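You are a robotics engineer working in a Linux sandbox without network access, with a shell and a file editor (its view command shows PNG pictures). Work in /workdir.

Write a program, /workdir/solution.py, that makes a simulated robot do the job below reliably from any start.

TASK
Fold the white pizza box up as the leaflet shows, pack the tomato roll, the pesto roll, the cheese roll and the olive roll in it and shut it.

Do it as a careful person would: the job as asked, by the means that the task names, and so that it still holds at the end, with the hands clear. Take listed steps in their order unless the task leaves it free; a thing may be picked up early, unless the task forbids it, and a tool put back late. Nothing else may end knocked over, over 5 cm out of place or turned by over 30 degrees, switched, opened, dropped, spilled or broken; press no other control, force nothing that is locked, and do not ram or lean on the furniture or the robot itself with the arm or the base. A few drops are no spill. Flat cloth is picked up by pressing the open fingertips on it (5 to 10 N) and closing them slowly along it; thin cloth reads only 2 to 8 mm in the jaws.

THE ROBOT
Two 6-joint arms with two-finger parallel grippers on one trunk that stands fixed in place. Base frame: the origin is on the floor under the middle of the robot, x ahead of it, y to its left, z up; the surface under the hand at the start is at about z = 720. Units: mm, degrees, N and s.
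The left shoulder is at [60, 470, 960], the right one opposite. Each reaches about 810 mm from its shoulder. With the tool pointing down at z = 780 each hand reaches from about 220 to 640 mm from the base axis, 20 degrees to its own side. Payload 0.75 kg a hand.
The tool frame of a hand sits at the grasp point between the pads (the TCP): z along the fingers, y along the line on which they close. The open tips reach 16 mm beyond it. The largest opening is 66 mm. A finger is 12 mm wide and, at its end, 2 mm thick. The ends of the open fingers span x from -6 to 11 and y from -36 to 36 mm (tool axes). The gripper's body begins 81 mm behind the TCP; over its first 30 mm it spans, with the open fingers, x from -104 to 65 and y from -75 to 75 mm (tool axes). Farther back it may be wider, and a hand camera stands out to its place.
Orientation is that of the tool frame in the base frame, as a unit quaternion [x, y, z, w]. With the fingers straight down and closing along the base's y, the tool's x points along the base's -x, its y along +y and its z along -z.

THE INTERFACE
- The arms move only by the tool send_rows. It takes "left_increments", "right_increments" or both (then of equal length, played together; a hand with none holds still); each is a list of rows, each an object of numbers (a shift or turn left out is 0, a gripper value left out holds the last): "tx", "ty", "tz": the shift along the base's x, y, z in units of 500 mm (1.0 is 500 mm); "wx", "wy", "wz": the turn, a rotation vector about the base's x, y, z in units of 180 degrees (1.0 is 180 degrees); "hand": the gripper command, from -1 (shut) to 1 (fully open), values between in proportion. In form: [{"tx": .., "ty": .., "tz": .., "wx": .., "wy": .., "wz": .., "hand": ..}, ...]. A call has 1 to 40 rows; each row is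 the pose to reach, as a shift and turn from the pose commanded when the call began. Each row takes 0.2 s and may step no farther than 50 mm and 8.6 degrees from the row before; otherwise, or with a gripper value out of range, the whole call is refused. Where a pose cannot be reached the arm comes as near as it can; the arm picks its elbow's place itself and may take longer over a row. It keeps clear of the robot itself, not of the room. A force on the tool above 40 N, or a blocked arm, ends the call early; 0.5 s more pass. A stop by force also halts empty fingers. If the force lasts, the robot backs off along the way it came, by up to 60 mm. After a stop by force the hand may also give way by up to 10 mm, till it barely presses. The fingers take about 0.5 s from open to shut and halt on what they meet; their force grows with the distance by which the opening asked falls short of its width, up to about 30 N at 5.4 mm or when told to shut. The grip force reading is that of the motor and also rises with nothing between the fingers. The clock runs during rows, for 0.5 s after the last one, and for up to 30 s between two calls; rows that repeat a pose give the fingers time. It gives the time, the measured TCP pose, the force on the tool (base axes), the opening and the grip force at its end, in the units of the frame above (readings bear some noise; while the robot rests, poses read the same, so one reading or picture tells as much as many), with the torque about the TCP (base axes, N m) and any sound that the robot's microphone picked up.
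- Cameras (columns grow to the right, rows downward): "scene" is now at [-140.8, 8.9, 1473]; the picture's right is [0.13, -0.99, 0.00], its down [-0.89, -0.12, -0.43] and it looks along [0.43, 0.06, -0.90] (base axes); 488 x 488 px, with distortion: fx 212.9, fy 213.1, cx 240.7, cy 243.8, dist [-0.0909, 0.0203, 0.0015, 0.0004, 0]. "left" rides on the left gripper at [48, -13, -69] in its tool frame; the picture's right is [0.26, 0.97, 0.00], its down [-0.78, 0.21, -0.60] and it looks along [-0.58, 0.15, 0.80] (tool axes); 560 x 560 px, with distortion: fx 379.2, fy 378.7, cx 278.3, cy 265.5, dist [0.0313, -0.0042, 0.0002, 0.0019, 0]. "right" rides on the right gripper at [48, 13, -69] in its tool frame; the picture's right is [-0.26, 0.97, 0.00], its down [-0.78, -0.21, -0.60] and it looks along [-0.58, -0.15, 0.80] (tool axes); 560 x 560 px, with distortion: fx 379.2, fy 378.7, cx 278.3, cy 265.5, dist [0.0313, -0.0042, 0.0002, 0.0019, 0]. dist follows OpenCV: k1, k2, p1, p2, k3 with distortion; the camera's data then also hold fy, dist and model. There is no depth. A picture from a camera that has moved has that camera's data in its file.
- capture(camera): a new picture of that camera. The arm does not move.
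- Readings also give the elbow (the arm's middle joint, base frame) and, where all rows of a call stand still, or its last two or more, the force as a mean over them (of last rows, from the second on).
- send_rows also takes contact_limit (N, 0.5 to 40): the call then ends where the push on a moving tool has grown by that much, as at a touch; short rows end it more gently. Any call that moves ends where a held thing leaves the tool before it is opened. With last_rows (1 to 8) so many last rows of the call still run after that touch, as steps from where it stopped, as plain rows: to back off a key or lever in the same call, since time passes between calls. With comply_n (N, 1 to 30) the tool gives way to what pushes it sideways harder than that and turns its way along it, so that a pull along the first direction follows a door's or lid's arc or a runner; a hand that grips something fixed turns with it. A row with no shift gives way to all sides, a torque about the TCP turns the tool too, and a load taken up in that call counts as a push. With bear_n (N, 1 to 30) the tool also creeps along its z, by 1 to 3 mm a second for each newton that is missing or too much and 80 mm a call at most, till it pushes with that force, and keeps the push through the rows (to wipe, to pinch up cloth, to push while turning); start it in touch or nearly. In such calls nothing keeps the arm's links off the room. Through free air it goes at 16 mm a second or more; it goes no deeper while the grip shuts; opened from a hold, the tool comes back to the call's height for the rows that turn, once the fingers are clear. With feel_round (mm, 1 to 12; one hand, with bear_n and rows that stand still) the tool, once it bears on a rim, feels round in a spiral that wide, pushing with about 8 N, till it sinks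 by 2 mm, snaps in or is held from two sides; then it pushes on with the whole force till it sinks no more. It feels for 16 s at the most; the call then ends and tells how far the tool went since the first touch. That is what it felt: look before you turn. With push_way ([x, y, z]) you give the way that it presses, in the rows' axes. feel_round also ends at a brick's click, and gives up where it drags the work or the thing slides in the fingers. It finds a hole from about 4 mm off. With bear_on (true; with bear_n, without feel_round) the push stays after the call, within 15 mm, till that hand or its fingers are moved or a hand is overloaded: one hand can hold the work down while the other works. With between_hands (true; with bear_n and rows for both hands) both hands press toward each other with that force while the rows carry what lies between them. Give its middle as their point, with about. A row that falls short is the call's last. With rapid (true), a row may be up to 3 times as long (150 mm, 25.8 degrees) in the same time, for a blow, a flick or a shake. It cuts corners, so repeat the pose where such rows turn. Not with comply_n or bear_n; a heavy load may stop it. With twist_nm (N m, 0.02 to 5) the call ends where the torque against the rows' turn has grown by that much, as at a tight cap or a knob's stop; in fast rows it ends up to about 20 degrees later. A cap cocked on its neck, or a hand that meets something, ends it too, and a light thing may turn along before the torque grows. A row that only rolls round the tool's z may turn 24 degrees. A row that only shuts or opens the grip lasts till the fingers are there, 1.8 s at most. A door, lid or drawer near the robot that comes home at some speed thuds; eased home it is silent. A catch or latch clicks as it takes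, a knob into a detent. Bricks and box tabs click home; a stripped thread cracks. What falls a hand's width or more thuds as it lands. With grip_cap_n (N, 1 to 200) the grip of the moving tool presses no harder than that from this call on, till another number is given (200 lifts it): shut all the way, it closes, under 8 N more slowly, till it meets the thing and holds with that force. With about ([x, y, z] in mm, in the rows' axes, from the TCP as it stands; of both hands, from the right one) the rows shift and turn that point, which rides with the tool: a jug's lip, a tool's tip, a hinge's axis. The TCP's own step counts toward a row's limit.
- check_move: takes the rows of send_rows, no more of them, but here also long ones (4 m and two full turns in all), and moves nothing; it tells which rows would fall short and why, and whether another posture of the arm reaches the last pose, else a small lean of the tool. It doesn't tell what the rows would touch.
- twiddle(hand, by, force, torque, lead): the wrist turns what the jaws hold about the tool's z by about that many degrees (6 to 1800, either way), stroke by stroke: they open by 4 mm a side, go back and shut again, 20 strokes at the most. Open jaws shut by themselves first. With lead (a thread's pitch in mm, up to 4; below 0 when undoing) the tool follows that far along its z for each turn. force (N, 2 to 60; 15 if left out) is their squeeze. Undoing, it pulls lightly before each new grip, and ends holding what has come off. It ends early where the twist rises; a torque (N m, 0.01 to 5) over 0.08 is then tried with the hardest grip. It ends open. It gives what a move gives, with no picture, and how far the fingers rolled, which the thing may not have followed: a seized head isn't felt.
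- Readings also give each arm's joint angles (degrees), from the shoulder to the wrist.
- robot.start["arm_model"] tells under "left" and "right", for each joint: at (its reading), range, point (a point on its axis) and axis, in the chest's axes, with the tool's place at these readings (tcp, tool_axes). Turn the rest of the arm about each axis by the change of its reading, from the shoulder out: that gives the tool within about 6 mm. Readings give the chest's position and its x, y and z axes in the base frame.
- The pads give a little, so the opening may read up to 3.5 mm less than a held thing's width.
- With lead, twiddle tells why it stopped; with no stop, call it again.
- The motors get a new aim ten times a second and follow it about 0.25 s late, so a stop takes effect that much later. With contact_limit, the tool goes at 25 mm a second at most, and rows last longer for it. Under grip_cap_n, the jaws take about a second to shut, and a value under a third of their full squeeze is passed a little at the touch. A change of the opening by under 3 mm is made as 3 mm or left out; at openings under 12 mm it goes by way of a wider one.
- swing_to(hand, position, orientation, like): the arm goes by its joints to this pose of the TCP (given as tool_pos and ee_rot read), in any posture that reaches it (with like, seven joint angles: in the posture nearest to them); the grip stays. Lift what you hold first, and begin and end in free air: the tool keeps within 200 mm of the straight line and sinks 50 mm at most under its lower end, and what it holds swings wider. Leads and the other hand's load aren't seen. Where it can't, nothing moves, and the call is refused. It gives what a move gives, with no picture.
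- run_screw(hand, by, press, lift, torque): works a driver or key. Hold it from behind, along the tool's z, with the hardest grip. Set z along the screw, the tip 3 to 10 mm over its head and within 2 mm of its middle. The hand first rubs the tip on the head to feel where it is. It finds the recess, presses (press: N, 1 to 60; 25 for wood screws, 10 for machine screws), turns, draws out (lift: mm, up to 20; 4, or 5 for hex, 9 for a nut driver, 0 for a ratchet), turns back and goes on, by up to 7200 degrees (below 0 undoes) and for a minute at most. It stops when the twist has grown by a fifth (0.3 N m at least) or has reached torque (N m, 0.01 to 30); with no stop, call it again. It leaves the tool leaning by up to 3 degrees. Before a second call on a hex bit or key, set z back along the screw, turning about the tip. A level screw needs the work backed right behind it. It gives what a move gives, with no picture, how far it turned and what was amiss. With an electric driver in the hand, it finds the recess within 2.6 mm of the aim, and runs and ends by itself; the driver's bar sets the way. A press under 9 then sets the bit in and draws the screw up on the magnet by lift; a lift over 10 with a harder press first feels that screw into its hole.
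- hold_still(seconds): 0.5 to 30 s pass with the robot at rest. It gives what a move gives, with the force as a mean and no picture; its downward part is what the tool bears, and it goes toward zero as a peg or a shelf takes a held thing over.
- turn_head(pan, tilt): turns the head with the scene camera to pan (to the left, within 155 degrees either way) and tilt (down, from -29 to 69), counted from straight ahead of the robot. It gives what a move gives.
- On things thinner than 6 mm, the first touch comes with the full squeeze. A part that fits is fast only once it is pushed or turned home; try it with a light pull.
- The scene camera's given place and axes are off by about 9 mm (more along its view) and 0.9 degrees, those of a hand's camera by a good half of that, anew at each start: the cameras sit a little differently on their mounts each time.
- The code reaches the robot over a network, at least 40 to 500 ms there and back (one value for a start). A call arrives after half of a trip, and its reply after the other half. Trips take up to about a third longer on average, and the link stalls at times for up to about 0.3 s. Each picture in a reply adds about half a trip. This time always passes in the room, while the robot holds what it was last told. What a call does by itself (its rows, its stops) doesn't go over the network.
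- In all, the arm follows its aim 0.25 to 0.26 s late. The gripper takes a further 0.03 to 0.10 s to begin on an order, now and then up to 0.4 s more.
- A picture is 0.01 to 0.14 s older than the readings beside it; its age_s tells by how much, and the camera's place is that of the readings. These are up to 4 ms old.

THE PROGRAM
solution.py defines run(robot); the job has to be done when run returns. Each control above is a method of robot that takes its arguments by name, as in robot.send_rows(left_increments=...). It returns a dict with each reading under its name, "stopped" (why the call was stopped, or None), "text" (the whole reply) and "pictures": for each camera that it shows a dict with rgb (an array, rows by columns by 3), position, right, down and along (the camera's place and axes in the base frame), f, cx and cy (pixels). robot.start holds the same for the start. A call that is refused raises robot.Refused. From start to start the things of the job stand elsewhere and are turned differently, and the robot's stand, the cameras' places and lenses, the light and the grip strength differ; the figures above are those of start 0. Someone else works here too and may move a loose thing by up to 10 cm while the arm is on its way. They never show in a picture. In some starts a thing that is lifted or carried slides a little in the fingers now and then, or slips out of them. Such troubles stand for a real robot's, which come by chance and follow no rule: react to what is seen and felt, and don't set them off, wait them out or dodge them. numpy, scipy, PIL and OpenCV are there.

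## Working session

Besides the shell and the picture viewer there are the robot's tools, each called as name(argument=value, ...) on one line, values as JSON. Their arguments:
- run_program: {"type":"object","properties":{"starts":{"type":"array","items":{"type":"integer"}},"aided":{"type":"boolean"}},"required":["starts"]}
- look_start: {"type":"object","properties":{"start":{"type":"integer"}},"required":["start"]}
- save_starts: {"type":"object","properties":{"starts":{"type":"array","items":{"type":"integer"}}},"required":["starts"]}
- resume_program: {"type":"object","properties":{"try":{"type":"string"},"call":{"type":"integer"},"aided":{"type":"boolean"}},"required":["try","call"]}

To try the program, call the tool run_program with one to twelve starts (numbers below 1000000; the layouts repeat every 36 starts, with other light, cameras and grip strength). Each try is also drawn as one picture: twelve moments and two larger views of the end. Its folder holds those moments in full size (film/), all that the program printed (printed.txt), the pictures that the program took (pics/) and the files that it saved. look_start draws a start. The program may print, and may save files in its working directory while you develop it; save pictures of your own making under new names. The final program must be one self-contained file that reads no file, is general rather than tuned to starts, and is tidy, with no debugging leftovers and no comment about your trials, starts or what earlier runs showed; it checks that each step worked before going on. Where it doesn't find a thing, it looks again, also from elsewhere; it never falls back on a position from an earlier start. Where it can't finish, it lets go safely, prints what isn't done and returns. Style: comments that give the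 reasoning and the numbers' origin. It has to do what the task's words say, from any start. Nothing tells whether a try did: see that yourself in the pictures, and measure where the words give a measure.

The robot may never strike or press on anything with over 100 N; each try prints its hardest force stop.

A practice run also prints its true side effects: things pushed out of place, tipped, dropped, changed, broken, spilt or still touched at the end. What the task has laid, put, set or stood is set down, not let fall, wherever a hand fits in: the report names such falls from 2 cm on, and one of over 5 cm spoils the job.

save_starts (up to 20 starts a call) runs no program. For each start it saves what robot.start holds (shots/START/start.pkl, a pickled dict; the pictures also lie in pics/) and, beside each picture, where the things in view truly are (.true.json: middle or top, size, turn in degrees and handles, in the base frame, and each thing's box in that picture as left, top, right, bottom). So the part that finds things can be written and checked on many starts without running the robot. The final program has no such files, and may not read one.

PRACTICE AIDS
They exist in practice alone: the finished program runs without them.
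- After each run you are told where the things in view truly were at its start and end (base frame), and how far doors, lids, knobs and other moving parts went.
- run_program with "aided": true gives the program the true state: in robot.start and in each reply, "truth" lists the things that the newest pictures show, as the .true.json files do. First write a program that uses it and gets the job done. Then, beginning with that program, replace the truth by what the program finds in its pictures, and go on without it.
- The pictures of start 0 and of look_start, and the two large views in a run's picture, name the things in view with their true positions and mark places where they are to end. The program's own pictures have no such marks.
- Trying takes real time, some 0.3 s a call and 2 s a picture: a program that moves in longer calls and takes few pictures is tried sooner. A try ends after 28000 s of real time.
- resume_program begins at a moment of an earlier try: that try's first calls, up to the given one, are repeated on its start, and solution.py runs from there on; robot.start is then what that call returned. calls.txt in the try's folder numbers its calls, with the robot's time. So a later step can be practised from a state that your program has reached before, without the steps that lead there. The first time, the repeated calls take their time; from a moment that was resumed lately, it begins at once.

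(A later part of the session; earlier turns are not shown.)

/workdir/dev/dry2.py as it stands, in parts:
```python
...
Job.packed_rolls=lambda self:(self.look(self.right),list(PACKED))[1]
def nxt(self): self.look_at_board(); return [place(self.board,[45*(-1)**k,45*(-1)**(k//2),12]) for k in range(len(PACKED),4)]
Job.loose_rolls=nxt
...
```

```bash
cd /workdir && cat src/e_job.py
```

```text
# ----------------------------------------------------------------------------------- the job

# To start a flap: mm behind its crease, degrees of tilt off the table, the grip in N, and degrees
# of lean. A hard grip squeezes a flat edge out under the fingertip; a lean brings a corner lower.
NIPS = ((12, 0.7, 11, 4), (12, 0.3, 16, -4), (10, 1.0, 13, 0), (12, 0.7, 9, -4))
# The double front wall is a narrow wedge, and pulls the sides upright by their ears.
LOCKED = {'front wall': 90, 'wall top': 82, 'inner wall': 98,
          **{name: 89.5 for name in PANELS if name.endswith(('side', 'ear'))}}
UNROLLED = {'front wall': 50, 'wall top': 38, 'inner wall': 68}  # how it rests if its tabs won't hold
SHUT = {'back wall': 90, 'lid': 90, 'lid flap': 90}
SPRUNG = {'back wall': 52, 'lid': 52, 'lid flap': 70}  # how the creases rest if the lid won't hold
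SLOTS = ((40, 38), (-40, 38), (40, -32), (-40, -32))  # (u, v) of the rolls in the box


class Job(Bench):
    """The folds. A crease springs back to three fifths of its deepest bend, 88 degrees at most."""

    attempt = 0  # counts the repeats of a stroke
    level = 0  # by how much the right hand's height reads too high at the front wall

    def fold(self, name, enough, work, stroke, *creases):
        """Repeat a stroke until the crease is seen to rest at enough degrees."""
        for self.attempt in range(11):
            if self.box.angles[name] >= enough * (1 - 0.015 * self.attempt):
                return
            with suppress(Astray):
                self.slide(self.spot_for(work))
                stroke(name)
                self.look(self.left, name, *creases)
        if self.box.angles[name] < 0.85 * enough:
            raise GiveUp(f'the {name} does not stay folded')

    def expect(self, name, angle):
        self.box = self.box.but(angles={name: angle})

    def astride(self, name, way, tilt, out, height, gap, tip):
        """The hand across a crease on the table, tilted inward, with its inner (-1) or outer (1)
        fingertip so far out from the crease and so high over the table."""
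        (origin, axes), (sense, along, lean) = self.box.crease(name), way
        return at(origin + axes @ [out, along, height - CARD / 2],
                  axes @ rx(lean) @ ry(-tilt) @ rz(-90 * sense) @ DOWN, tip * sense * gap)

    def nip(self, name):
        """Start a flat flap: one finger stands behind its crease, the other takes it by its cut
        edge, and the hand rocks up on the first."""
        arm, angle, top = self.left, self.box.angles[name], 32
        # Both fingers hold by friction alone, so a repeat tries another balance between them.
        behind, clear, squeeze, lean = NIPS[self.attempt % len(NIPS)]
        force = 20  # the joints' friction reads as up to 25 N more, and the robot stops at 40
        width, down = ray(angle) @ [PANELS[name].width, CARD / 2], -force * UP
        behind = min(behind, WIDE - width - 5)
        held, gap, shut = width + behind, min(WIDE, width + behind + 7), width - 5
        corner = 6 * abs(ray(lean)[1])  # how far it is below the middle of the fingertip

        def standing(way, tilt, out, gap):
            return self.astride(name, way, tilt, out, CARD + corner, gap, -1)

        def tip(which):
            origin, axes = self.box.crease(name)
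            return (arm.tip(which * way[0]) - origin) @ axes

        def rock(tilts):
            return {arm: [(standing(way, tilt, out, held), shut, down) for tilt in tilts]}

        way = arm.choose(product((1, -1), (0, -15, -30, 30), (lean, -lean)),
                         lambda w: [arm.above(standing(w, 0, -behind, gap), 24)]
                         + [standing(w, tilt, -behind, held) for tilt in np.linspace(0, top, 8)],
                         lambda w: abs(w[1]) / 15 + abs(w[2] - lean))
        self.land(arm, lambda: standing(way, 0, -behind, gap), gap, force)
        # Rocking onto the outer finger shows at what tilt both of them bear.
        out, _, inner_height = tip(-1)
        on_outer = self.astride(name, way, -6, out + gap - 0.3, corner, gap, 1)
        self.go(arm, on_outer, push=down, degrees=3, rest=1)
        level = np.clip(np.degrees((tip(1)[2] - inner_height) / gap), -4.5, -1)
        # That finger would stick on the table, so it closes in a little above it. But its rounded
        # tip gets a full hold on the cut edge only when it has gone right down again.
        self.go(arm, standing(way, level + clear, out, gap), push=down, degrees=3, rest=1)
        self.go(arm, standing(way, level + clear, out, held), opening=shut, grip_cap_n=8, push=down, rest=4)
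        out, held = tip(-1)[0], arm.gap
        self.play(rock([level - 0.7] * (3 if angle < 4 else 0) + [*span(level + clear, 2, 1.8)]))
        self.play(rock(span(2, top, 1.8)), grip_cap_n=squeeze)  # now the inner finger bears the whole push
        self.wait(2)
        gaps = np.linspace(arm.gap, min(WIDE, arm.gap + 12), 5)[1:]
        self.play({arm: [(standing(way, top, out, g), g, part * down)
                         for g, part in zip(gaps, (0.5, 0.2, 0, 0))]})
        self.go(arm, moved(arm.goal, 8 * UP), moved(arm.goal, 70 * UP), mm=12, free=True)

    def sweep(self, name):
        """Get one finger under a started side and push it right over, to 150 degrees."""
        arm, start, width, goal = self.left, self.box.angles[name], PANELS[name].width, 150
        side = np.sign(PANELS[name].crease[0])

        def pose(way, angle, shift=(0, 0)):
            if angle <= 90:  # the finger's inner face bears on the flap's edge
                point = ray(angle) @ [width, CARD / 2], np.clip(width * ray(angle)[1] - 14, 4, width - 11.5)
            else:  # and then its end on the flap's face
                point = (width - 13) * ray(angle) + CARD / 2 * ray(angle - 90) + [0, CARD / 2]
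            tilt = np.interp(angle, [90, 160], [-6, -8])
            return self.astride(name, way, tilt, *np.add(point, shift), gap(angle), 1)

        def gap(angle):
            return np.interp(angle, [30, 90], [56, 40])

        def waypoint(angle, share=1):
            out, up = (np.interp(angle, [start, start + 25, 100, 140], [0, 2, 4, 8]) * ray(angle + 90)
                       - np.interp(angle, [40, 60, 80, 110, 130], [2, 1, 4, 4, 0]) * ray(angle))
            return pose(way, angle), gap(angle), share * self.box.crease(name)[1] @ [out, 0, up]

        # The side pushes back with up to 15 N. The nearer to the holding hand that push passes,
        # the less it turns the blank.
        u = np.clip(-2 * self.box.spot[2] - 30 * side, -60, 40 - 32 * side)
        self.hold(self.right, u, -135, force=16)
        way = arm.choose(product((1, -1), side * np.arange(-65, 11, 15), -side * np.array([0, 12, 24])),
                         lambda w: [pose(w, a) for a in np.linspace(start, goal + 8, 8)],
                         lambda w: side * w[1] / 2 + abs(w[2]) / 6)
        self.hover(arm, lambda: pose(way, start, (8, 75)), gap(start))
        self.go(arm, pose(way, start, (8, 0)), free=True)
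        self.go(arm, pose(way, start), push=waypoint(start)[2], mm=4)
        aim = 138
        reply = self.play({arm: [waypoint(angle) for angle in span(start, aim, 5)]})
        # The crease creeps while it is held. The hand follows it, short of the robot's stop at 40 N.
        for _ in range(8):
            force = 42 if reply['stopped'] else np.linalg.norm(reply['left_contact_force'])
            # A millimetre makes 1.8 degrees; a leaning finger presses with its lower corner.
            short = (arm.pose()[0] - pose(way, goal)[0])[2] - 6 * abs(ray(way[2])[1])
            aim = min(goal + 10, aim + min(7, 0.6 * (34 - force), 1.5 * short))
            reply = self.play({arm: [waypoint(aim)] * 9})
        self.play({arm: [waypoint(angle, (angle - 112) / (aim - 112)) for angle in span(aim, 112, 11)]})
        self.go(arm, pose(way, 90, (12, 3)), pose(way, 90, (12, 67)), mm=12, free=True)
        self.expect(name, 86)
        for end in ('front', 'back'):  # they have met the front and back walls, and bent back a little
            self.expect(name.replace('side', end + ' ear'), -14)

    def bend(self, name, grip, goal, aims, away=None):
        """Pinch a raised flap grip mm from its crease and turn it to goal degrees and back.

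        The hand comes from away, or else from the flap's end; aim is its angle to that end.
        """
        arm, start, rest = self.left, self.box.angles[name], min(88, 0.6 * goal)

        def pose(way, angle):
            (sense, aim), (origin, axes) = way, self.box.crease(name)
            axes = axes @ ry(-angle)
            if away is not None:
                aim *= np.sign(away @ axes[:, 1])
            tool = axes @ rz(aim) @ [[0, 0, -1], [-sense, 0, 0], [0, sense, 0]]
            return at(origin + grip * axes[:, 0], tool)

        def back(way, angle):
            return -50 * pose(way, angle)[1][:, 2] if away is None else away

        way = arm.choose(product((1, -1), aims),
                         lambda w: [moved(pose(w, start), back(w, start))]
                         + [pose(w, angle) for angle in np.linspace(start, goal, 12)]
                         + [moved(pose(w, rest), back(w, rest))], lambda w: abs(w[1] - aims[0]) / 2)
        self.pinch(arm, lambda: pose(way, start), back(way, start))
        self.go(arm, *(pose(way, angle) for angle in span(start, goal, 6)), mm=30, rest=1)
        self.wait(6)
        self.go(arm, *(pose(way, angle) for angle in span(goal, rest, 6)), mm=30)
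        self.grip(arm, 22, rest=1)
        self.go(arm, moved(arm.goal, back(way, rest)), free=True)
        self.expect(name, rest)

    def get_ready(self):
        self.survey_box()
        self.survey_board()
        for arm in self.arms:
            self.calibrate(arm)
            self.park(arm)
        self.find_table_edge()

    def board_reach(self):
        """How far the board reaches from its middle along y."""
        return 100 * abs(ray(self.board[2])).sum()

    def make_room(self):
        self.look_at_board()
        if self.board[1] + self.board_reach() > BOARD_LIMIT + 10:
            x = max(np.clip(self.board[0], 380, 405), self.edge + 100)
            self.slide_board(np.array([x, BOARD_LIMIT - self.board_reach(), self.board[2]]))
        self.park(self.right)

    def raise_sides(self):
        self.look(self.left)
        for side in ('far', 'near'):
            name = side + ' side'
            self.fold(name, 10, 'start ' + name, self.nip)
            self.fold(name, 83, name, self.sweep, side + ' front ear', side + ' back ear')
            self.withdraw(self.right)

    def turn_in_ears(self):
        def stroke(name):
            # The right hand holds the far corner of the inner wall for the near ears, and so on.
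            self.hold(self.right, 70 if 'near' in name else -55, -175, 30)
            self.bend(name, 42, 158, (90, 80, 100, 70, 110), 65 * UP)

        for side, end in product(('near', 'far'), ('front', 'back')):
            self.fold(f'{side} {end} ear', 82, 'ears', stroke, side + ' side')
        self.withdraw(self.right)

    def start_inner_wall(self):
        self.fold('inner wall', 11, 'ears', self.nip)

    def roll_front(self):
        """Lift the front wall from below, roll it over the ears and pinch it together."""
        arm, bent = self.right, self.box.angles['inner wall']

        def face(wall, top, inner, distance):
            return outer_face(-1, (51.1, 6.9, distance), (wall, top, inner))

        def press(wall, top, inner, distance, gap, push, below=0):
            return face(wall, top, inner, distance) - [0, below], 40, gap, push

        def straddle(top, inner, distance, height, force):
            """The rear finger on the inner wall, the front one against the front wall."""
            point = face(88, top, inner, distance)
            return point, bearing(point - [-97, height]), np.hypot(*(point - [-97, height])), (0, -force)

        def waypoints(way, steps):
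            spin, side_lean = way
            return [(self.across((v, z + self.level), spin, lean, side_lean * max(0, 1 - lean / 46), gap),
                     gap, rz(self.box.spot[2]) @ [0, *push]) for (v, z), lean, gap, push in steps]

        # Each step: the rear fingertip's (v, z), the lean, the opening and the push along (v, z).
        edge = face(0, 0, bent, 49.5)
        under = min(edge[1] - 3, 9)
        # With more lean than this so low down, the hand's body would come onto the rolls.
        lift = [(edge - [12, under], 33, 0, (0, 0)), (edge - [-3, under], 33, 0, (0, 0))]
        lift += [press(wall, 6, bent + 10, 42, 0, ray(55 - wall), share * under)
                 for wall, share in ((8, 1), (16, 1), (25, 0.9), (35, 0.7), (45, 0.4))]
        lift += [press(58, 6, bent + 10, 36, 0, (1, -1)), press(72, 6, bent + 10, 25, 10, (2, -2.5)),
                 press(82, 6, bent + 8, 20, 20, (2, -4)), press(89, 6, bent + 6, 19, 30, (1.5, -4))]
        over = [press(90, 25, 35, 17, 36, (2.5, -6)), press(90, 50, 38, 17, 38, (0, -9)),
                press(90, 68, 40, 17, 38, (-1.5, -10))]
        # Of two creases the one with more torque gives way. That has to be the wall top's, so once
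        # it is started the finger backs up to a shorter lever. It gets past the ears only while the
        # front wall stands between 87 and 91 degrees, so the wall is rocked through that range.
        crease = [press(90, 55, 25, 13, 28, (0, -2)), press(90, 50, 20, 9, 22, (1, -1)),
                  press(90, 65, 30, 9, 25, (1, -9))]
        crease += [press(wall, 88, 35, 9, 32, (0, -16)) for wall in (90, 96, 80, 94, 86)]
        tuck = [straddle(90, 25, 16, 27, 5), straddle(94, 35, 24, 25, 4), straddle(95, 46, 32, 21, 3),
                straddle(95, 54, 40, 14, 3), ((-66, 12), 0, 30, (0, -2))]

        sprung = self.box.angles['front wall'] > 30
        if sprung:  # the front finger rights the wall again, while the rear one passes over it
            lift, over = [((v, 68), 40, 50, (0, 0)) for v in (-105, -60)], over[-1:]

        self.hold(self.left, -5, 54)
        self.look(arm)
        way = arm.choose(product((0, 180), (0, 10, 20)),
                         lambda w: [pose for pose, *_ in waypoints(w, lift + over + tuck)],
                         lambda w: w[1] / 3)
        if not sprung:  # the lever needs the height more exactly than the camera gives it
            self.land(arm, lambda: self.across((-112, CARD + 1), way[0], 36), 0, 3)
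            self.level = np.clip(arm.tip()[2] - TABLE - CARD - 1, -10, 10)
            self.go(arm, self.across((-140, 45), way[0], 36), free=True)
        self.hover(arm, lambda: moved(waypoints(way, lift)[0][0], 60 * UP), lift[0][2])
        self.go(arm, waypoints(way, lift)[0][0], free=True)
        self.trace(arm, waypoints(way, lift[1:]))
        self.trace(arm, waypoints(way, over), mm=3)
        for _ in range(3):
            self.trace(arm, waypoints(way, crease), mm=1.5)
            if not self.trace(arm, waypoints(way, tuck))['stopped']:  # else it has jammed on the ears
< truncated lines 266-333 >
...GiveUp('the front wall does not lock')

    def lift_lid(self, name):
        """Get under the lid's started flap and raise the back wall, which then rests a third up."""
        arm, bent = self.left, self.box.angles['lid flap']
        start = self.box.angles[name]

        def face(wall, lid, flap, distance):
            return outer_face(1, (51, 178, distance), (wall, lid, flap))

        edge = face(start, 0, bent, 41.5)
        under = min(edge[1] - 3, 9)
        steps = [(edge + [12, -under], 40), (edge + [-5, -under], 40)]
        for wall, share, distance in ((4, 1, 38), (10, 1, 38), (18, 1, 38), (28, 0.8, 38), (38, 0.5, 38),
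                                      (48, 0.2, 34), (58, 0, 26), (68, 0, 14), (78, 0, 1), (86, 0, 1),
                                      (92, 0, 1)):
            if wall > start:
                point = face(wall, min(wall, 8), bent + 2, distance) - [0, share * under]
                steps.append((point, np.interp(wall, [10, 50], [40, 55])))

        def poses(spin):
            return [self.across(point, spin, -lean) for point, lean in steps]

        self.take_front()
        spin = arm.choose((0, 180), poses)
        self.hover(arm, lambda: moved(poses(spin)[0], 70 * UP), 0)
        self.go(arm, poses(spin)[0], free=True)
        self.go(arm, poses(spin)[1], mm=5)
        self.go(arm, *poses(spin)[2:], mm=12)
        self.wait(6)
        # The lid sinks back with the fingers, which end 40 mm beyond the arc of its flap's edge.
        self.go(arm, *(self.across(point, spin, -55) for point in ((125, 238), (195, 232), (285, 240))))
        self.expect(name, 34)

    def raise_back(self):
        self.fold('lid flap', 10, 'front wall', self.nip)
        self.fold('back wall', 24, 'back wall', self.lift_lid, 'lid', 'lid flap')

    def fold_lid_flaps(self):
        def wing(name):
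            self.take_front()
            self.bend(name, 33, 164, (60, 65), 75 * self.box.crease('lid flap')[1][:, 0])
            self.expect('lid flap', 0)  # the hand has brushed it back

        def flap(name):
            self.take_front()
            self.look(self.left, name, 'back wall')
            self.bend(name, 16, 130, (0, 15, -15, 30, -30))

        for name in ('far wing', 'near wing'):
            self.fold(name, 84, name, wing, 'back wall')
        self.fold('lid flap', 70, 'rolls', flap)
        self.park(self.left)
        self.withdraw(self.right)

    def rolls_in(self, view, spot, reach, height):
        """The middle of the underside of each roll that lies on a surface of this height."""
        def surface(top):
            on_board, in_box = ((abs((top[:2] - where[:2]) @ rz(where[2])[:2, :2]) < BOARD_HALF).all()
                                for where in (self.board, self.box.spot))
            return BOARD_HEIGHT if on_board else CARD if in_box else 0

        tops = find_rolls(view, place(spot, [0, 0, height + ROLL_HEIGHT]), reach, 0.31 if height else 0.4)
        return [top - ROLL_HEIGHT * UP for _, top in tops if surface(top) == height]

    def packed_rolls(self):
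        self.look(self.right)
        return self.rolls_in(self.shoot(self.right), self.box.spot, 150, CARD)

    def loose_rolls(self, count):
        """The rolls on the board, and before them those on the table if that makes too few."""
        def found(view, spot, reach):
            on_board = self.rolls_in(view, spot, reach, BOARD_HEIGHT)
            return (self.rolls_in(view, spot, reach, 0) if len(on_board) < count else []) + on_board

        rolls = found(self.look_at_board(), self.board, 260)
        for spot in (self.board, (self.board + self.box.spot) / 2):  # if need be, farther afield
            for view in self.views(self.right, place(spot, [0, 0, 0]), 0 if rolls else 3):
                rolls = rolls or found(view, spot, 320)
        return rolls

    def move_roll(self, source, slot, others):
        """Carry a roll to (u, v) in the box, past the other rolls; tells if it was set down."""
        arm, target = self.right, place(self.box.spot, [*slot, CARD + 1])
        rim = np.array([[*ROLL_RADIUS * ray(k), ROLL_HEIGHT] for k in range(0, 360, 15)])
        solid = np.vstack([self.box.cloud(1), board_edges(self.board)[0]]
                          + [other + rim for other in others])
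        solid = solid[solid[:, 2] > TABLE + CARD + 3]

        def around(point, heading, lean, height=0):
            """The hand round a roll, its lower corner 3.5 mm above the roll's underside."""
            axes = rz(arm.heading(point) + heading) @ ry(-lean) @ DOWN
            sink = 8.5 - 6 * ray(lean)[1]
            return at(point + (12 + height) * UP + axes[:, 2] * sink / ray(lean)[0], axes)

        @cache
        def cramp(end, heading, lean):
            """How awkward a grasp is at the source (0) or the target (1), and how near to things."""
            position, axes = pose = around((source, target)[end], heading, lean)
            apart = solid - (position + OPEN_HAND @ axes.T)[:, None]
            room = np.hypot(*apart[apart[..., 2] > -2][:, :2].T).min(initial=12)
            return arm.strain([pose, moved(pose, 65 * UP)]) + abs(heading) / 10 + (12 - room) ** 2

        # The hand keeps its lean on the way, so that the roll stays level.
        spins = range(-150, 151, 10)
        heading, lean = min(product(range(-90, 91, 10), range(0, 36, 5)),
                            key=lambda w: cramp(1, *w) + min(cramp(0, k, w[1]) for k in spins) + w[1] / 3)
        over_box = around(target, heading, lean, 62)
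        spin = arm.choose(spins, lambda k: line(around(source, k, lean, 54), over_box, 40, 15),
                          lambda k: cramp(0, k, lean))
        self.move_to(arm, around(source, spin, lean, 65))
        for reach in (25, 10):  # it may be moved while the hand is on its way
            # From so close, a wall or the picture's edge may cut off half of it.
            near = [top for _, top in find_rolls(self.shoot(arm), source + ROLL_HEIGHT * UP, 60, 0.22)
                    if np.hypot(*(top - source)[:2]) < reach]
            if not near:
                self.rise(arm, 40)
                raise Astray
            source = near[0] - ROLL_HEIGHT * UP
            self.go(arm, around(source, spin, lean, 25), free=True)
        self.feel_down(arm, around(source, spin, lean, 7.5))
        self.go(arm, around(source, spin, lean), mm=5, free=True)
        # Dough keeps a dent from 7 N on, and the grip overshoots a little as it touches.
        self.grip(arm, 0, 3.5, rest=6)
        carry = ((around(source, spin, lean, TABLE + 66 - source[2]), 15), (over_box, 20),
                 (around(target, heading, lean, 12), 15), (around(target, heading, lean), 4))
        for pose, mm in carry:
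            if arm.gap > ROLL_RADIUS * 1.5:
                self.go(arm, pose, mm=mm, free=mm > 4, carrying=True, grip_cap_n=5)
        set_down = arm.gap > ROLL_RADIUS * 1.5
        self.grip(arm, 62, 3.5)
        self.rise(arm)
        return set_down

    def pack(self):
        set_down, tries = [], 0  # (u, v) of the rolls that were set down in the box

        def in_box(roll):
            return ((roll - place(self.box.spot, [0, 0, 0])) @ rz(self.box.spot[2]))[:2]

        for _ in range(12):
            packed = self.packed_rolls()
            # A roll that has slipped and fallen into the box is taken up again and set down.
            packed.sort(key=lambda roll: -min((np.hypot(*(in_box(roll) - spot)) for spot in set_down),
                                              default=0))
            tries = tries + 1 if len(packed) > len(set_down) else 0
            if tries > 2:
                set_down = list(map(in_box, packed))
            fallen, missing = len(packed) > len(set_down), len(ROLLS) - len(packed)
            rolls = packed if fallen else (self.loose_rolls(missing) if missing > 0 else [])
            if not rolls:
                break
            others = packed[1:] if fallen else packed + rolls[1:]

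            def crowding(slot):
                return sum(max(0, 66 - np.hypot(*(in_box(roll) - slot))) for roll in others)

            slot = min((np.add(slot, shift) for slot in SLOTS for shift in product((0, -10, 10), repeat=2)),
                       key=crowding)
            with suppress(Astray):
                if self.move_roll(rolls[0], slot, others):
                    set_down.append(slot)
        if missing > 0:
            raise GiveUp(f'only {len(packed)} of the rolls are in the box')

    def close_lid(self):
        """The left hand pushes the lid over; the right one holds the box, then guides the flap in."""
        left, right, bent, lead = self.left, self.right, max(self.box.angles['lid'], 0), 0
        start = self.box.angles['back wall'] + bent

        def face(angle, distance):  # the back wall turns until it is upright, and then the lid
            return outer_face(1, (51, distance), (min(angle - bent, 90), max(angle - 90, bent)))

        def brace(angle):
            """One finger presses the lid near its crease, the other backs the back wall."""
            v, z = [95.5, 35] - face(angle, 50)
            return face(angle, 50) + [0, lead], bearing([v, -z]), np.hypot(v, z)

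        def pushing(spin, point, lean, gap):
            return self.across(point, spin, -lean, gap=-gap), gap, NO_PUSH

        def horn(point, corner=-1):
            """The right hand with the upper (1) or lower (-1) corner of its fingers' ends at (v, z)."""
            return self.across(point - corner * 6 * ray(42), horn_spin, 42)

        def on_flap(angle, flap):
            """On the flap's outside, 25 mm from its crease or else just over the front wall."""
            root, point = (outer_face(1, (51, 178, d), (90, angle - 90, flap)) for d in (1, 25))
            return horn(point + (root - point) * max(0, 67 - point[1]) / (root[1] - point[1]), 1)

        def lower(*angles, guided=False):
            """The soft wrist trails by up to 10 mm under the creases' load, so it is led by that."""
            nonlocal lead
            for angle in angles:
                guide = {right: [(on_flap(angle - 2, 101), 40, NO_PUSH)]} if guided else {}
                if self.play({left: [pushing(spin, *brace(angle))], **guide})['stopped']:
                    raise Astray  # the lid has jammed, and forcing it would unfold its flap
                miss = TABLE + face(angle, 50)[1] - left.tip(-ray(spin)[0])[2]
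                lead = np.clip(lead + 0.7 * miss, -14, 3)

        # Once the lid's own crease is broken, only a push close to it brings the back wall along.
        lever, hold = (166, 8) if bent < 25 else (45, 16)
        steps = [(face(start, lever) + 25 * ray(start - 90) + [25, 0], 50, 0),
                 (face(start, lever) + 8 * ray(start - 90), 50, 0), (face(start + 8, lever), 50, 0)]
        steps += [(face(angle, min(distance, lever)), lean, gap) for angle, distance, lean, gap in (
            (52, 166, 50, 0), (62, 160, 50, 0), (72, 150, 50, 0), (84, 135, 50, 0), (96, 118, 50, 0),
            (108, 95, 50, 25), (120, 70, 46, 50), (132, 53, 42, 66), (144, 50, 40, 66), (155, 50, 38, 62))
            if angle > start + 8]
        horn_spin = right.choose((90, -90), lambda k: [self.across((-86, z), k, 42) for z in (58, 110)])
        self.land(right, lambda: horn([-91, 54]), 40, hold)
        spin = left.choose((0, 180), lambda k: [pushing(k, *step)[0] for step in steps + [brace(180)]])
        first, behind = pushing(spin, *steps[0])[0], rz(self.box.spot[2]) @ [0, 30, 0]
        self.move_to(left, moved(first, behind + 130 * UP), 0)
        self.go(left, moved(first, behind + 10 * UP), first, free=True)
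        with suppress(Astray):
            if self.trace(left, [pushing(spin, *step) for step in steps[1:]], mm=10)['stopped']:
                raise Astray
            self.go(right, horn([-91, 64]), horn([-135, 76]), mm=8)
            lower(156, 158, 160, 160)
            # The flap rests short of a right angle, and needs 7 degrees more than one to clear the wall.
            flaps = np.linspace(max(self.box.angles['lid flap'] - 30, 30), 101, 8)
            self.go(right, moved(on_flap(158, flaps[0]), -0.6 * behind), free=True)
            self.go(right, *(on_flap(158, flap) for flap in flaps), mm=6)
            lower(160, 162, 164, 166, 168, 170, 172, 173, guided=True)
            self.go(right, horn([-115, 66]), mm=8)
            lower(175, 177, 179)
            # On its way onto the lid the hand also tips in a flap that has landed on the wall.
            self.go(right, horn([-115, 76]), horn([-74, 70]), mm=8)
            self.go(right, horn([-74, 53]), mm=4)
            self.go(right, right.goal, push=-8 * UP, rest=2)
            self.wait(10)
        # The hands leave on ways that would also clear a lid that springs up again.
        self.box = self.box.but(angles=SPRUNG)
        self.rise(left, 110)
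        self.park(left)
        self.go(right, *(moved(right.goal, v * behind + z * UP) for v, z in ((-0.2, 13), (-2.5, 57))), mm=6)
        self.park(right)

    def shut(self):
        for _ in range(4):
            with suppress(Astray):
                self.slide(self.spot_for('rolls'))
                self.look(self.left, 'back wall', 'lid', 'lid flap')
                self.close_lid()
                # Open or shut, the box has much the same outline; but the rolls show only in an
                # open one. The round print on the lid may pass for one of them.
                middle = place(self.box.spot, [0, 0, CARD + ROLL_HEIGHT])
                views = self.views(self.right, middle, 2)
                if not any(len(find_rolls(view, middle, 130)) > 2 for view in views):
                    self.box = self.box.but(angles=SHUT)
                self.look(self.left, 'lid', 'back wall', 'lid flap')
            if self.box.angles['back wall'] + self.box.angles['lid'] > 172:
                return
        raise GiveUp('the lid does not stay shut')

    def put_board_back(self):
        if self.board_home is None:
            return
        clear = self.board_home[1] + self.board_reach() + 130
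        if self.box.spot[1] < clear:
            self.slide(np.array([self.box.spot[0], clear + 10, self.box.spot[2]]))
        self.park(self.left)
        self.slide_board(self.board_home)

    def steps(self):
        return (self.get_ready, self.make_room, self.raise_sides, self.turn_in_ears,
                self.start_inner_wall, self.lock_front, self.raise_back, self.fold_lid_flaps,
                self.pack, self.shut, self.put_board_back)


def run(robot):
    job = Job(robot)
    try:
        for step in job.steps():
            step()
        print('The box is folded, packed and shut.')
    except (GiveUp, Astray, robot.Refused) as reason:
        print(f'Not done, from "{step.__name__.replace("_", " ")}" on: {reason}')
    for arm in job.arms:
        with suppress(GiveUp, robot.Refused):
            job.withdraw(arm)
```

```bash
cd /workdir && sed -i 's/^def nxt(self):/def nxt(self,count=0):/' dev/dry2.py && cp -r src dev/keep/src_124 && sed -n 262,336p src/e_job.py && P=2 timeout 570 dev/dryall >/dev/null 2>&1; head -20 /tmp/dry.out
```

```text
        self.trace(arm, waypoints(way, over), mm=3)
        for _ in range(3):
            self.trace(arm, waypoints(way, crease), mm=1.5)
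            if not self.trace(arm, waypoints(way, tuck))['stopped']:  # else it has jammed on the ears
                break
        for gap, height in ((26, 11), (20, 10), (14, 9), (0, 8)):
            middle = -95.5 + max(gap, 10) / 2, height + self.level
            self.go(arm, self.across(middle, way[0], 0, way[1]), opening=gap, rest=2)
        self.box = self.box.but(angles=LOCKED)
        return way

    def seat_front(self, way):
        """Work the inner wall's tabs to their slots, from a pinch low on the double wall."""
        def rock(cap):
            self.grip(arm, 0, cap, rest=3)
            for lean in (-3, -6, 0):
                pose = self.across((-90.5, 8 + self.level), way[0], lean, way[1])
                self.go(arm, pose, push=-4 * UP, rest=2)

        arm = self.right
        for cap in (6, 2.5):
            self.grip(arm, 0, cap, rest=5)
        for _ in range(5):
            rock(200)
            if arm.gap < 10:  # that is, three layers of card
                break
        rock(5)
        self.grip(arm, 18, rest=3)
        self.rise(arm)

    def press_front(self, v):
        """Press the wall's top down level; tells if the fingers have stayed on it, 53 mm up."""
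        arm = self.right
        self.park(self.left)
        spin = arm.choose((90, -90), lambda k: [self.across((v, 55), k)])
        self.land(arm, lambda: self.across((v, 55), spin), 60, 4)
        for force in (10, 18):
            if arm.tip()[2] > TABLE + 45:
                self.go(arm, self.across((v, 53), spin), push=-force * UP, rest=2)
        height = arm.tip()[2] - TABLE
        self.rise(arm, 103 - height)
        return height > 45

    def lock_front(self):
        """The tabs click as they take. Without a click the wall may have unrolled again."""
        def stands():
            for arm in self.arms:
                self.withdraw(arm)
            if self.clicks:
                self.look(self.left)
            else:
                self.look(self.left, 'front wall', 'inner wall', or_else=UNROLLED)
            if self.box.angles['front wall'] > 80:
                self.box = self.box.but(angles=LOCKED)
            return self.box.angles['front wall'] > 80

        self.clicks = 0
        for _ in range(5):
            with suppress(Astray):
                if self.box.angles['front wall'] < 80:
                    self.slide(self.spot_for('front wall'))
                    way = self.roll_front()
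                else:
                    self.pinch(self.right, lambda: self.across((-90.5, 8), way[0], 0, way[1]), 70 * UP)
                self.seat_front(way)
                for v in (-90, -96, -84):  # the top is 7 mm wide, and the soft arm may miss it
                    if not stands() or self.press_front(v):
                        break
                if stands() and self.clicks:
                    return
        if not stands():
            raise GiveUp('the front wall does not lock')

    def lift_lid(self, name):
        """Get under the lid's started flap and raise the back wall, which then rests a third up."""
0: FAILED 369 TypeError('find_rolls() takes 3 positional arguments but 4 were given') ['pack:1820', 'mr:35', 'g:1973', 'move_roll:1773'] 
1: FAILED 369 TypeError('find_rolls() takes 3 positional arguments but 4 were given') ['pack:1820', 'mr:35', 'g:1973', 'move_roll:1773'] 
2: FAILED 369 TypeError('find_rolls() takes 3 positional arguments but 4 were given') ['pack:1820', 'mr:35', 'g:1973', 'move_roll:1773'] 
3: FAILED 357 TypeError('find_rolls() takes 3 positional arguments but 4 were given') ['pack:1820', 'mr:35', 'g:1973', 'move_roll:1773'] 
4: FAILED 369 TypeError('find_rolls() takes 3 positional arguments but 4 were given') ['pack:1820', 'mr:35', 'g:1973', 'move_roll:1773'] 
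5: FAILED 369 TypeError('find_rolls() takes 3 positional arguments but 4 were given') ['pack:1820', 'mr:35', 'g:1973', 'move_roll:1773'] 
6: FAILED 369 TypeError('find_rolls() takes 3 positional arguments but 4 were given') ['pack:1820', 'mr:35', 'g:1973', 'move_roll:1773'] 
7: FAILED 369 TypeError('find_rolls() takes 3 positional arguments but 4 were given') ['pack:1820', 'mr:35', 'g:1973', 'move_roll:1773'] 
8: FAILED 369 TypeError('find_rolls() takes 3 positional arguments but 4 were given') ['pack:1820', 'mr:35', 'g:1973', 'move_roll:1773'] 
9: FAILED 369 TypeError('find_rolls() takes 3 positional arguments but 4 were given') ['pack:1820', 'mr:35', 'g:1973', 'move_roll:1773'] 
10: FAILED 369 TypeError('find_rolls() takes 3 positional arguments but 4 were given') ['pack:1820', 'mr:35', 'g:1973', 'move_roll:1773'] 
11: FAILED 369 TypeError('find_rolls() takes 3 positional arguments but 4 were given') ['pack:1820', 'mr:35', 'g:1973', 'move_roll:1773'] 
12: FAILED 369 TypeError('find_rolls() takes 3 positional arguments but 4 were given') ['pack:1820', 'mr:35', 'g:1973', 'move_roll:1773'] 
13: FAILED 369 TypeError('find_rolls() takes 3 positional arguments but 4 were given') ['pack:1820', 'mr:35', 'g:1973', 'move_roll:1773'] 
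14: FAILED 369 TypeError('find_rolls() takes 3 positional arguments but 4 were given') ['pack:1820', 'mr:35', 'g:1973', 'move_roll:1773'] 
15: FAILED 369 TypeError('find_rolls() takes 3 positional arguments but 4 were given') ['pack:1820', 'mr:35', 'g:1973', 'move_roll:1773'] 
16: FAILED 369 TypeError('find_rolls() takes 3 positional arguments but 4 were given') ['pack:1820', 'mr:35', 'g:1973', 'move_roll:1773'] 
17: FAILED 369 TypeError('find_rolls() takes 3 positional arguments but 4 were given') ['pack:1820', 'mr:35', 'g:1973', 'move_roll:1773'] 
18: FAILED 369 TypeError('find_rolls() takes 3 positional arguments but 4 were given') ['pack:1820', 'mr:35', 'g:1973', 'move_roll:1773'] 
19: FAILED 377 TypeError('find_rolls() takes 3 positional arguments but 4 were given') ['pack:1820', 'mr:35', 'g:1973', 'move_roll:1773'] 
```

```bash
cd /workdir && cat dev/dry2.py; grep -n "find_rolls" dev/dry.py src/*.py; cat dev/xq.py
```

```text
"""Kinematic dry run of the new program: vision is replaced by the expected outcome."""
import sys,pickle,os,json,glob
sys.path.insert(0,'/workdir/dev')
from dry import Mock
s=sys.argv[1]; st=pickle.load(open(f'/workdir/shots/{s}/start.pkl','rb'))
T={t['name']:t for f in glob.glob(f'/workdir/shots/{s}/pics/*.true.json') for t in json.load(open(f))['things']}
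os.makedirs('/tmp/dry',exist_ok=True); os.chdir('/tmp/dry')
exec(compile(open(os.environ.get('SOL','/workdir/solution.py')).read(),'solution','exec'))
RESUME=LAST=None; VERBOSE=False
ROLLPOS=[np.array(T[k+' roll']['centre'],float) for k in ROLLS]; PACKED=[]
def cal(self,arm):
    if arm is self.left: b=T['white pizza box']; self.box=Box(np.add([*b['centre'][:2],b['yaw']],eval(os.environ.get('OFF','0'))))
    n=0
    for p in islice(self.viewpoints(arm,place(self.box.spot,[0,-20,0])),7): self.move_to(arm,p); n+=1
    if os.environ.get('SEED'):
        rng=np.random.default_rng(int(os.environ['SEED'])*100+int(s)*2+(arm is self.left))
        arm.errors[:6]=rng.choice([-1,1],6)*[3,0.8,0.8,6,2.5,5]*rng.uniform(.6,1,6); arm.goal=forward(arm.side,arm.aim+arm.errors[:6])
    if n<7: print('DRY WARN few views',arm.side,n)
Bench.calibrate=cal
Bench.find_table_edge=lambda self:setattr(self,'edge',int(os.environ.get('EDGE') or {0:290,5:298,14:298,20:298,26:302,29:286,33:286,19:342,21:338,34:342}.get(int(s),242)))
def look(self,arm,*creases,or_else=None):
    if or_else is SHUT: self.box=self.box.but(angles=or_else)
    self.move_to(arm,next(self.viewpoints(arm,self.box.crease(creases[0] if creases else 'floor')[0])))
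    if creases and self.box.angles[creases[0]]<1: self.expect(creases[0],15)
Bench.look=look
Bench.shoot=lambda self,arm:None
Bench.hover=lambda self,arm,pose_of,opening:self.move_to(arm,pose_of(),opening)
def lab(self): self.move_to(self.right,next(self.viewpoints(self.right,place(self.board,[0,0,12]))))
Bench.look_at_board=lab
def find_rolls(view,middle,reach): return [('tomato',middle)] if reach==60 else []
Job.packed_rolls=lambda self:(self.look(self.right),list(PACKED))[1]
def nxt(self,count=0): self.look_at_board(); return [place(self.board,[45*(-1)**k,45*(-1)**(k//2),12]) for k in range(len(PACKED),4)]
Job.loose_rolls=nxt
_mr=Job.move_roll
def mr(self,source,slot,others): Arm.gap=property(lambda a:47,lambda a,v:0); _mr(self,source,slot,others); del Arm.gap; PACKED.append(place(self.box.spot,[*slot,3])); return True
Job.move_roll=mr
_sf=Job.seat_front
def sf(self,*a): _sf(self,*a); self.clicks=2
Job.seat_front=sf
_ch=Arm.choose
def ch(self,options,poses_of,cost=lambda o:0):
    options=list(options); o=_ch(self,options,poses_of,cost); q=None; R=[]; A=[]; M=[]
    for p in poses_of(o): q=inverse(self.side,p,q); R.append(self.off_platform(q)); A.append(self.apart(q)); M.append(min((q-RANGES[0]).min(),(RANGES[1]-q).min()))
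    f=traceback.extract_stack(); print('\nCHOOSE','/'.join(x.name for x in f[-4:-1] if x.name!='g'),self.side,round(min(R)),round(min(A)),round(min(M)))
    return o
Arm.choose=ch
_sl=Bench.slide; JR=np.random.default_rng(int(os.environ.get('SEED',0))*100+int(s))
def sl(self,spot):
    _sl(self,spot)
    if os.environ.get('SEED'):
        yaw=self.box.spot[2] if abs(self.box.spot[2])>4 else JR.uniform(-3.5,3.5)
        self.box=self.box.but([*(spot[:2]+12*ray(JR.uniform(0,360))),yaw])
Bench.slide=sl
m=Mock(st); run(m); print('DRY OK',m.n,'calls',round(m.t),'s')
src/c_food.py:30:def find_rolls(view, middle, reach, least=0.31):
src/d_bench.py:383:        tops = [top for _, top in find_rolls(view, middle + ROLL_HEIGHT * UP, 140)]
src/d_bench.py:407:            tops = [top for _, top in find_rolls(self.shoot(arm), point + ROLL_HEIGHT * UP, 110)]
src/e_job.py:395:        tops = find_rolls(view, place(spot, [0, 0, height + ROLL_HEIGHT]), reach, 0.31 if height else 0.4)
src/e_job.py:446:            near = [top for _, top in find_rolls(self.shoot(arm), source + ROLL_HEIGHT * UP, 60, 0.22)
src/e_job.py:581:                if not any(len(find_rolls(view, middle, 130)) > 2 for view in views):
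import builtins
def print(*a,**k):
    with open('log.txt','a') as f: builtins.print(*a,**k,file=f)
    if a and isinstance(a[0],str) and ('FAILED' in a[0] or a[0]=='END'): builtins.print(*a,**k)
```

```bash
cd /workdir && sed -i 's/^def find_rolls(view,middle,reach):/def find_rolls(view,middle,reach,least=0):/' dev/dry2.py && P=2 timeout 575 dev/dryall >/dev/null 2>&1; head -5 /tmp/dry.out; X=xq dev/mk -; tail -3 solution.py
```

```text
26:  survey_box(F1) survey_board(F1)DRY WARN few views right 6
done
    if a and isinstance(a[0],str) and ('FAILED' in a[0] or a[0]=='END'): builtins.print(*a,**k)
LAST=None
RESUME=None
```

run_program(starts=[3041,3043,3044,3046,3047,3049,3051,3052,3053,3055,3056,3058])

```text
start 3041: the program ran to its end; ended at 1233 s after 610 calls; force stops 2, the hardest at 48 N; side effects: none; picture: runs/124_start3041/film.png
truly, at the start (base frame, mm): white pizza box middle [451.0, 351.0, 721.0], turned 2.0 degrees; tomato roll middle [529.0, -122.0, 742.0], turned -45.0 degrees; white pizza box inside top [451.0, 352.0, 723.0], turned 2.0 degrees; pesto roll middle [465.0, -58.0, 742.0], turned 35.0 degrees; cheese roll middle [461.0, -190.0, 742.0], turned 115.0 degrees; olive roll middle [397.0, -127.0, 742.0], turned -165.0 degrees; serving board middle [463.0, -124.0, 726.0], turned -45.0 degrees; white pizza box left front ear middle [332.0, 225.0, 721.0], turned to -0.0 degrees (shut 90.0, open 0.0); white pizza box wall top middle [457.0, 202.0, 721.0], turned to -0.0 degrees (shut 90.0, open 0.0); white pizza box inner wall middle [458.0, 174.0, 721.0], turned to -0.0 degrees (shut 90.0, open 0.0); white pizza box front wall middle [456.0, 231.0, 721.0], turned to -0.0 degrees (shut 90.0, open 0.0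); white pizza box left side middle [326.0, 345.0, 721.0], turned to 0.0 degrees (shut 90.0, open 0.0); white pizza box right front ear middle [580.0, 236.0, 721.0], turned to -0.0 degrees (shut 90.0, open 0.0); white pizza box right side middle [575.0, 356.0, 721.0], turned to 0.0 degrees (shut 90.0, open 0.0); white pizza box left back ear middle [321.0, 464.0, 721.0], turned to 0.0 degrees (shut 90.0, open 0.0); teal gym shorts middle [709.0, -174.0, 754.0], its own corners (two of the hem, then the upper outer ends) [[663.0, -164.0, 721.0], [672.0, -293.0, 721.0], [776.0, -292.0, 725.0], [802.0, -144.0, 722.0]], the middle of its top edge [729.0, -250.0, 721.0], 18% lying open
truly, at the end (base frame, mm): white pizza box middle [419.0, 156.0, 721.0], turned -1.0 degrees; white pizza box back wall middle [421.0, 252.0, 747.0], turned to 87.6 degrees (shut 90.0, open 0.0); white pizza box lid middle [419.0, 164.0, 769.0], turned to 94.5 degrees (shut 90.0, open 0.0); white pizza box left lid wing middle [324.0, 163.0, 749.0], turned to 88.0 degrees (shut 90.0, open 0.0); white pizza box left side middle [320.0, 158.0, 747.0], turned to 89.6 degrees (shut 90.0, open 0.0); white pizza box right lid wing middle [514.0, 159.0, 749.0], turned to 88.0 degrees (shut 90.0, open 0.0)
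truly, parts that move: white pizza box left front ear turns from 90 (shut) to 0 (open) degrees: -0 at the start, -25.6 to 154.1 on the way, 89.6 at the end; white pizza box wall top turns from 90 (shut) to 0 (open) degrees: -0 at the start, -0.2 to 97.7 on the way, 87 at the end; white pizza box inner wall turns from 90 (shut) to 0 (open) degrees: -0 at the start, -0 to 109.2 on the way, 92.2 at the end; white pizza box front wall turns from 90 (shut) to 0 (open) degrees: -0 at the start, -2.2 to 90.5 on the way, 89.4 at the end; white pizza box left side turns from 90 (shut) to 0 (open) degrees: 0 at the start, 0 to 146.7 on the way, 89.6 at the end; white pizza box right front ear turns from 90 (shut) to 0 (open) degrees: -0 at the start, -28.5 to 149.9 on the way, 89.6 at the end; white pizza box right side turns from 90 (shut) to 0 (open) degrees: 0 at the start, 0 to 148.2 on the way, 89.6 at the end; white pizza box left back ear turns from 90 (shut) to 0 (open) degrees: 0 at the start, -26 to 155.4 on the way, 89.5 at the end
END

start 3043: the program ran to its end; ended at 1211 s after 585 calls; force stops 1, the hardest at 40 N; side effects: none; picture: runs/124_start3043/film.png
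truly, at the start (base frame, mm): white pizza box middle [538.0, 346.0, 721.0], turned 5.0 degrees; tomato roll middle [553.0, -86.0, 742.0], turned -78.0 degrees; white pizza box inside top [538.0, 347.0, 723.0], turned 5.0 degrees; pesto roll middle [535.0, 2.0, 742.0], turned 2.0 degrees; cheese roll middle [459.0, -105.0, 742.0], turned 82.0 degrees; olive roll middle [441.0, -17.0, 742.0], turned 162.0 degrees; serving board middle [497.0, -51.0, 726.0], turned -78.0 degrees; white pizza box left side middle [414.0, 336.0, 721.0], turned to 0.0 degrees (shut 90.0, open 0.0); white pizza box left front ear middle [424.0, 216.0, 721.0], turned to -0.0 degrees (shut 90.0, open 0.0); white pizza box left back ear middle [405.0, 454.0, 721.0], turned to 0.0 degrees (shut 90.0, open 0.0); white pizza box front wall middle [548.0, 226.0, 721.0], turned to -0.0 degrees (shut 90.0, open 0.0); white pizza box wall top middle [551.0, 198.0, 721.0], turned to -0.0 degrees (shut 90.0, open 0.0); white pizza box inner wall middle [553.0, 169.0, 721.0], turned to -0.0 degrees (shut 90.0, open 0.0); white pizza box back wall middle [529.0, 465.0, 721.0], turned to -0.0 degrees (shut 90.0, open 0.0); white pizza box left lid wing middle [405.0, 573.0, 721.0], turned to 0.0 degrees (shut 90.0, open 0.0); white pizza box right side middle [663.0, 356.0, 721.0], turned to 0.0 degrees (shut 90.0, open 0.0)
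truly, at the end (base frame, mm): white pizza box left back ear middle [370.0, 295.0, 747.0], turned to 89.5 degrees (shut 90.0, open 0.0); white pizza box back wall middle [440.0, 296.0, 747.0], turned to 87.6 degrees (shut 90.0, open 0.0); white pizza box lid middle [438.0, 208.0, 769.0], turned to 94.5 degrees (shut 90.0, open 0.0); white pizza box left lid wing middle [342.0, 209.0, 749.0], turned to 88.0 degrees (shut 90.0, open 0.0); white pizza box left side middle [338.0, 205.0, 747.0], turned to 89.6 degrees (shut 90.0, open 0.0); white pizza box right lid wing middle [533.0, 203.0, 749.0], turned to 88.0 degrees (shut 90.0, open 0.0); white pizza box right side middle [536.0, 198.0, 747.0], turned to 90.0 degrees (shut 90.0, open 0.0); white pizza box wall top middle [434.0, 110.0, 773.0], turned to 89.3 degrees (shut 90.0, open 0.0)
truly, parts that move: white pizza box left side turns from 90 (shut) to 0 (open) degrees: 0 at the start, 0 to 144.9 on the way, 89.6 at the end; white pizza box left front ear turns from 90 (shut) to 0 (open) degrees: -0 at the start, -20.3 to 153.3 on the way, 89.6 at the end; white pizza box left back ear turns from 90 (shut) to 0 (open) degrees: 0 at the start, -20.7 to 154.8 on the way, 89.5 at the end; white pizza box front wall turns from 90 (shut) to 0 (open) degrees: -0 at the start, -2.4 to 90.8 on the way, 89.4 at the end; white pizza box wall top turns from 90 (shut) to 0 (open) degrees: -0 at the start, -0.1 to 97.4 on the way, 89.3 at the end; white pizza box inner wall turns from 90 (shut) to 0 (open) degrees: -0 at the start, -0.1 to 109.1 on the way, 89.9 at the end; white pizza box back wall turns from 90 (shut) to 0 (open) degrees: -0 at the start, -1.5 to 90.5 on the way, 87.6 at the end; white pizza box left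 lid wing turns from 90 (shut) to 0 (open) degrees: 0 at the start, -0.1 to 151.2 on the way, 88 at the end
END

start 3044: the program ran to its end; ended at 1327 s after 608 calls; force stops 2, the hardest at 40 N; side effects: none; picture: runs/124_start3044/film.png
truly, at the start (base frame, mm): white pizza box middle [503.0, 340.0, 721.0], turned 16.0 degrees; tomato roll middle [401.0, -73.0, 742.0], turned 148.0 degrees; white pizza box inside top [502.0, 342.0, 723.0], turned 16.0 degrees; pesto roll middle [477.0, -121.0, 742.0], turned -132.0 degrees; cheese roll middle [452.0, 9.0, 742.0], turned -52.0 degrees; olive roll middle [528.0, -39.0, 742.0], turned 28.0 degrees; white pizza box left side middle [383.0, 305.0, 721.0], turned to 0.0 degrees (shut 90.0, open 0.0); white pizza box left back ear middle [350.0, 420.0, 721.0], turned to 0.0 degrees (shut 90.0, open 0.0); white pizza box back wall middle [469.0, 455.0, 721.0], turned to -0.0 degrees (shut 90.0, open 0.0); white pizza box left front ear middle [417.0, 190.0, 721.0], turned to -0.0 degrees (shut 90.0, open 0.0); white pizza box front wall middle [536.0, 225.0, 721.0], turned to -0.0 degrees (shut 90.0, open 0.0); white pizza box wall top middle [544.0, 198.0, 721.0], turned to -0.0 degrees (shut 90.0, open 0.0); serving board middle [464.0, -56.0, 726.0], turned 148.0 degrees; white pizza box left lid wing middle [326.0, 536.0, 721.0], turned to 0.0 degrees (shut 90.0, open 0.0); white pizza box inner wall middle [552.0, 170.0, 721.0], turned to -0.0 degrees (shut 90.0, open 0.0); white pizza box right side middle [623.0, 375.0, 721.0], turned to 0.0 degrees (shut 90.0, open 0.0)
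truly, at the end (base frame, mm): white pizza box left back ear middle [346.0, 306.0, 747.0], turned to 89.5 degrees (shut 90.0, open 0.0); white pizza box back wall middle [416.0, 311.0, 747.0], turned to 87.6 degrees (shut 90.0, open 0.0); white pizza box lid middle [417.0, 223.0, 769.0], turned to 94.5 degrees (shut 90.0, open 0.0); white pizza box left lid wing middle [322.0, 219.0, 749.0], turned to 88.0 degrees (shut 90.0, open 0.0); white pizza box left side middle [318.0, 214.0, 747.0], turned to 89.6 degrees (shut 90.0, open 0.0); white pizza box right lid wing middle [512.0, 221.0, 749.0], turned to 88.0 degrees (shut 90.0, open 0.0); white pizza box right side middle [516.0, 216.0, 747.0], turned to 90.0 degrees (shut 90.0, open 0.0); white pizza box wall top middle [418.0, 124.0, 773.0], turned to 87.2 degrees (shut 90.0, open 0.0); white pizza box lid flap middle [418.0, 133.0, 745.0], turned to 85.3 degrees (shut 90.0, open 0.0); white pizza box inner wall middle [418.0, 128.0, 748.0], turned to 92.0 degrees (shut 90.0, open 0.0)
truly, parts that move: white pizza box left side turns from 90 (shut) to 0 (open) degrees: 0 at the start, 0 to 145 on the way, 89.6 at the end; white pizza box left back ear turns from 90 (shut) to 0 (open) degrees: 0 at the start, -21 to 155.1 on the way, 89.5 at the end; white pizza box back wall turns from 90 (shut) to 0 (open) degrees: -0 at the start, -0.9 to 90.5 on the way, 87.6 at the end; white pizza box left front ear turns from 90 (shut) to 0 (open) degrees: -0 at the start, -20.6 to 153.6 on the way, 89.6 at the end; white pizza box front wall turns from 90 (shut) to 0 (open) degrees: -0 at the start, -1.6 to 90.5 on the way, 89.4 at the end; white pizza box wall top turns from 90 (shut) to 0 (open) degrees: -0 at the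 start, -0.1 to 97.4 on the way, 87.2 at the end; white pizza box left lid wing turns from 90 (shut) to 0 (open) degrees: 0 at the start, 0 to 151.1 on the way, 88 at the end; white pizza box inner wall turns from 90 (shut) to 0 (open) degrees: -0 at the start, -0 to 109.2 on the way, 92 at the end
END

start 3046: the program ran to its end; ended at 896 s after 382 calls; force stops 2, the hardest at 48 N; side effects: roll board was pushed out of place; pizza box front is still touched; pizza box inner is still touched; picture: runs/124_start3046/film.png
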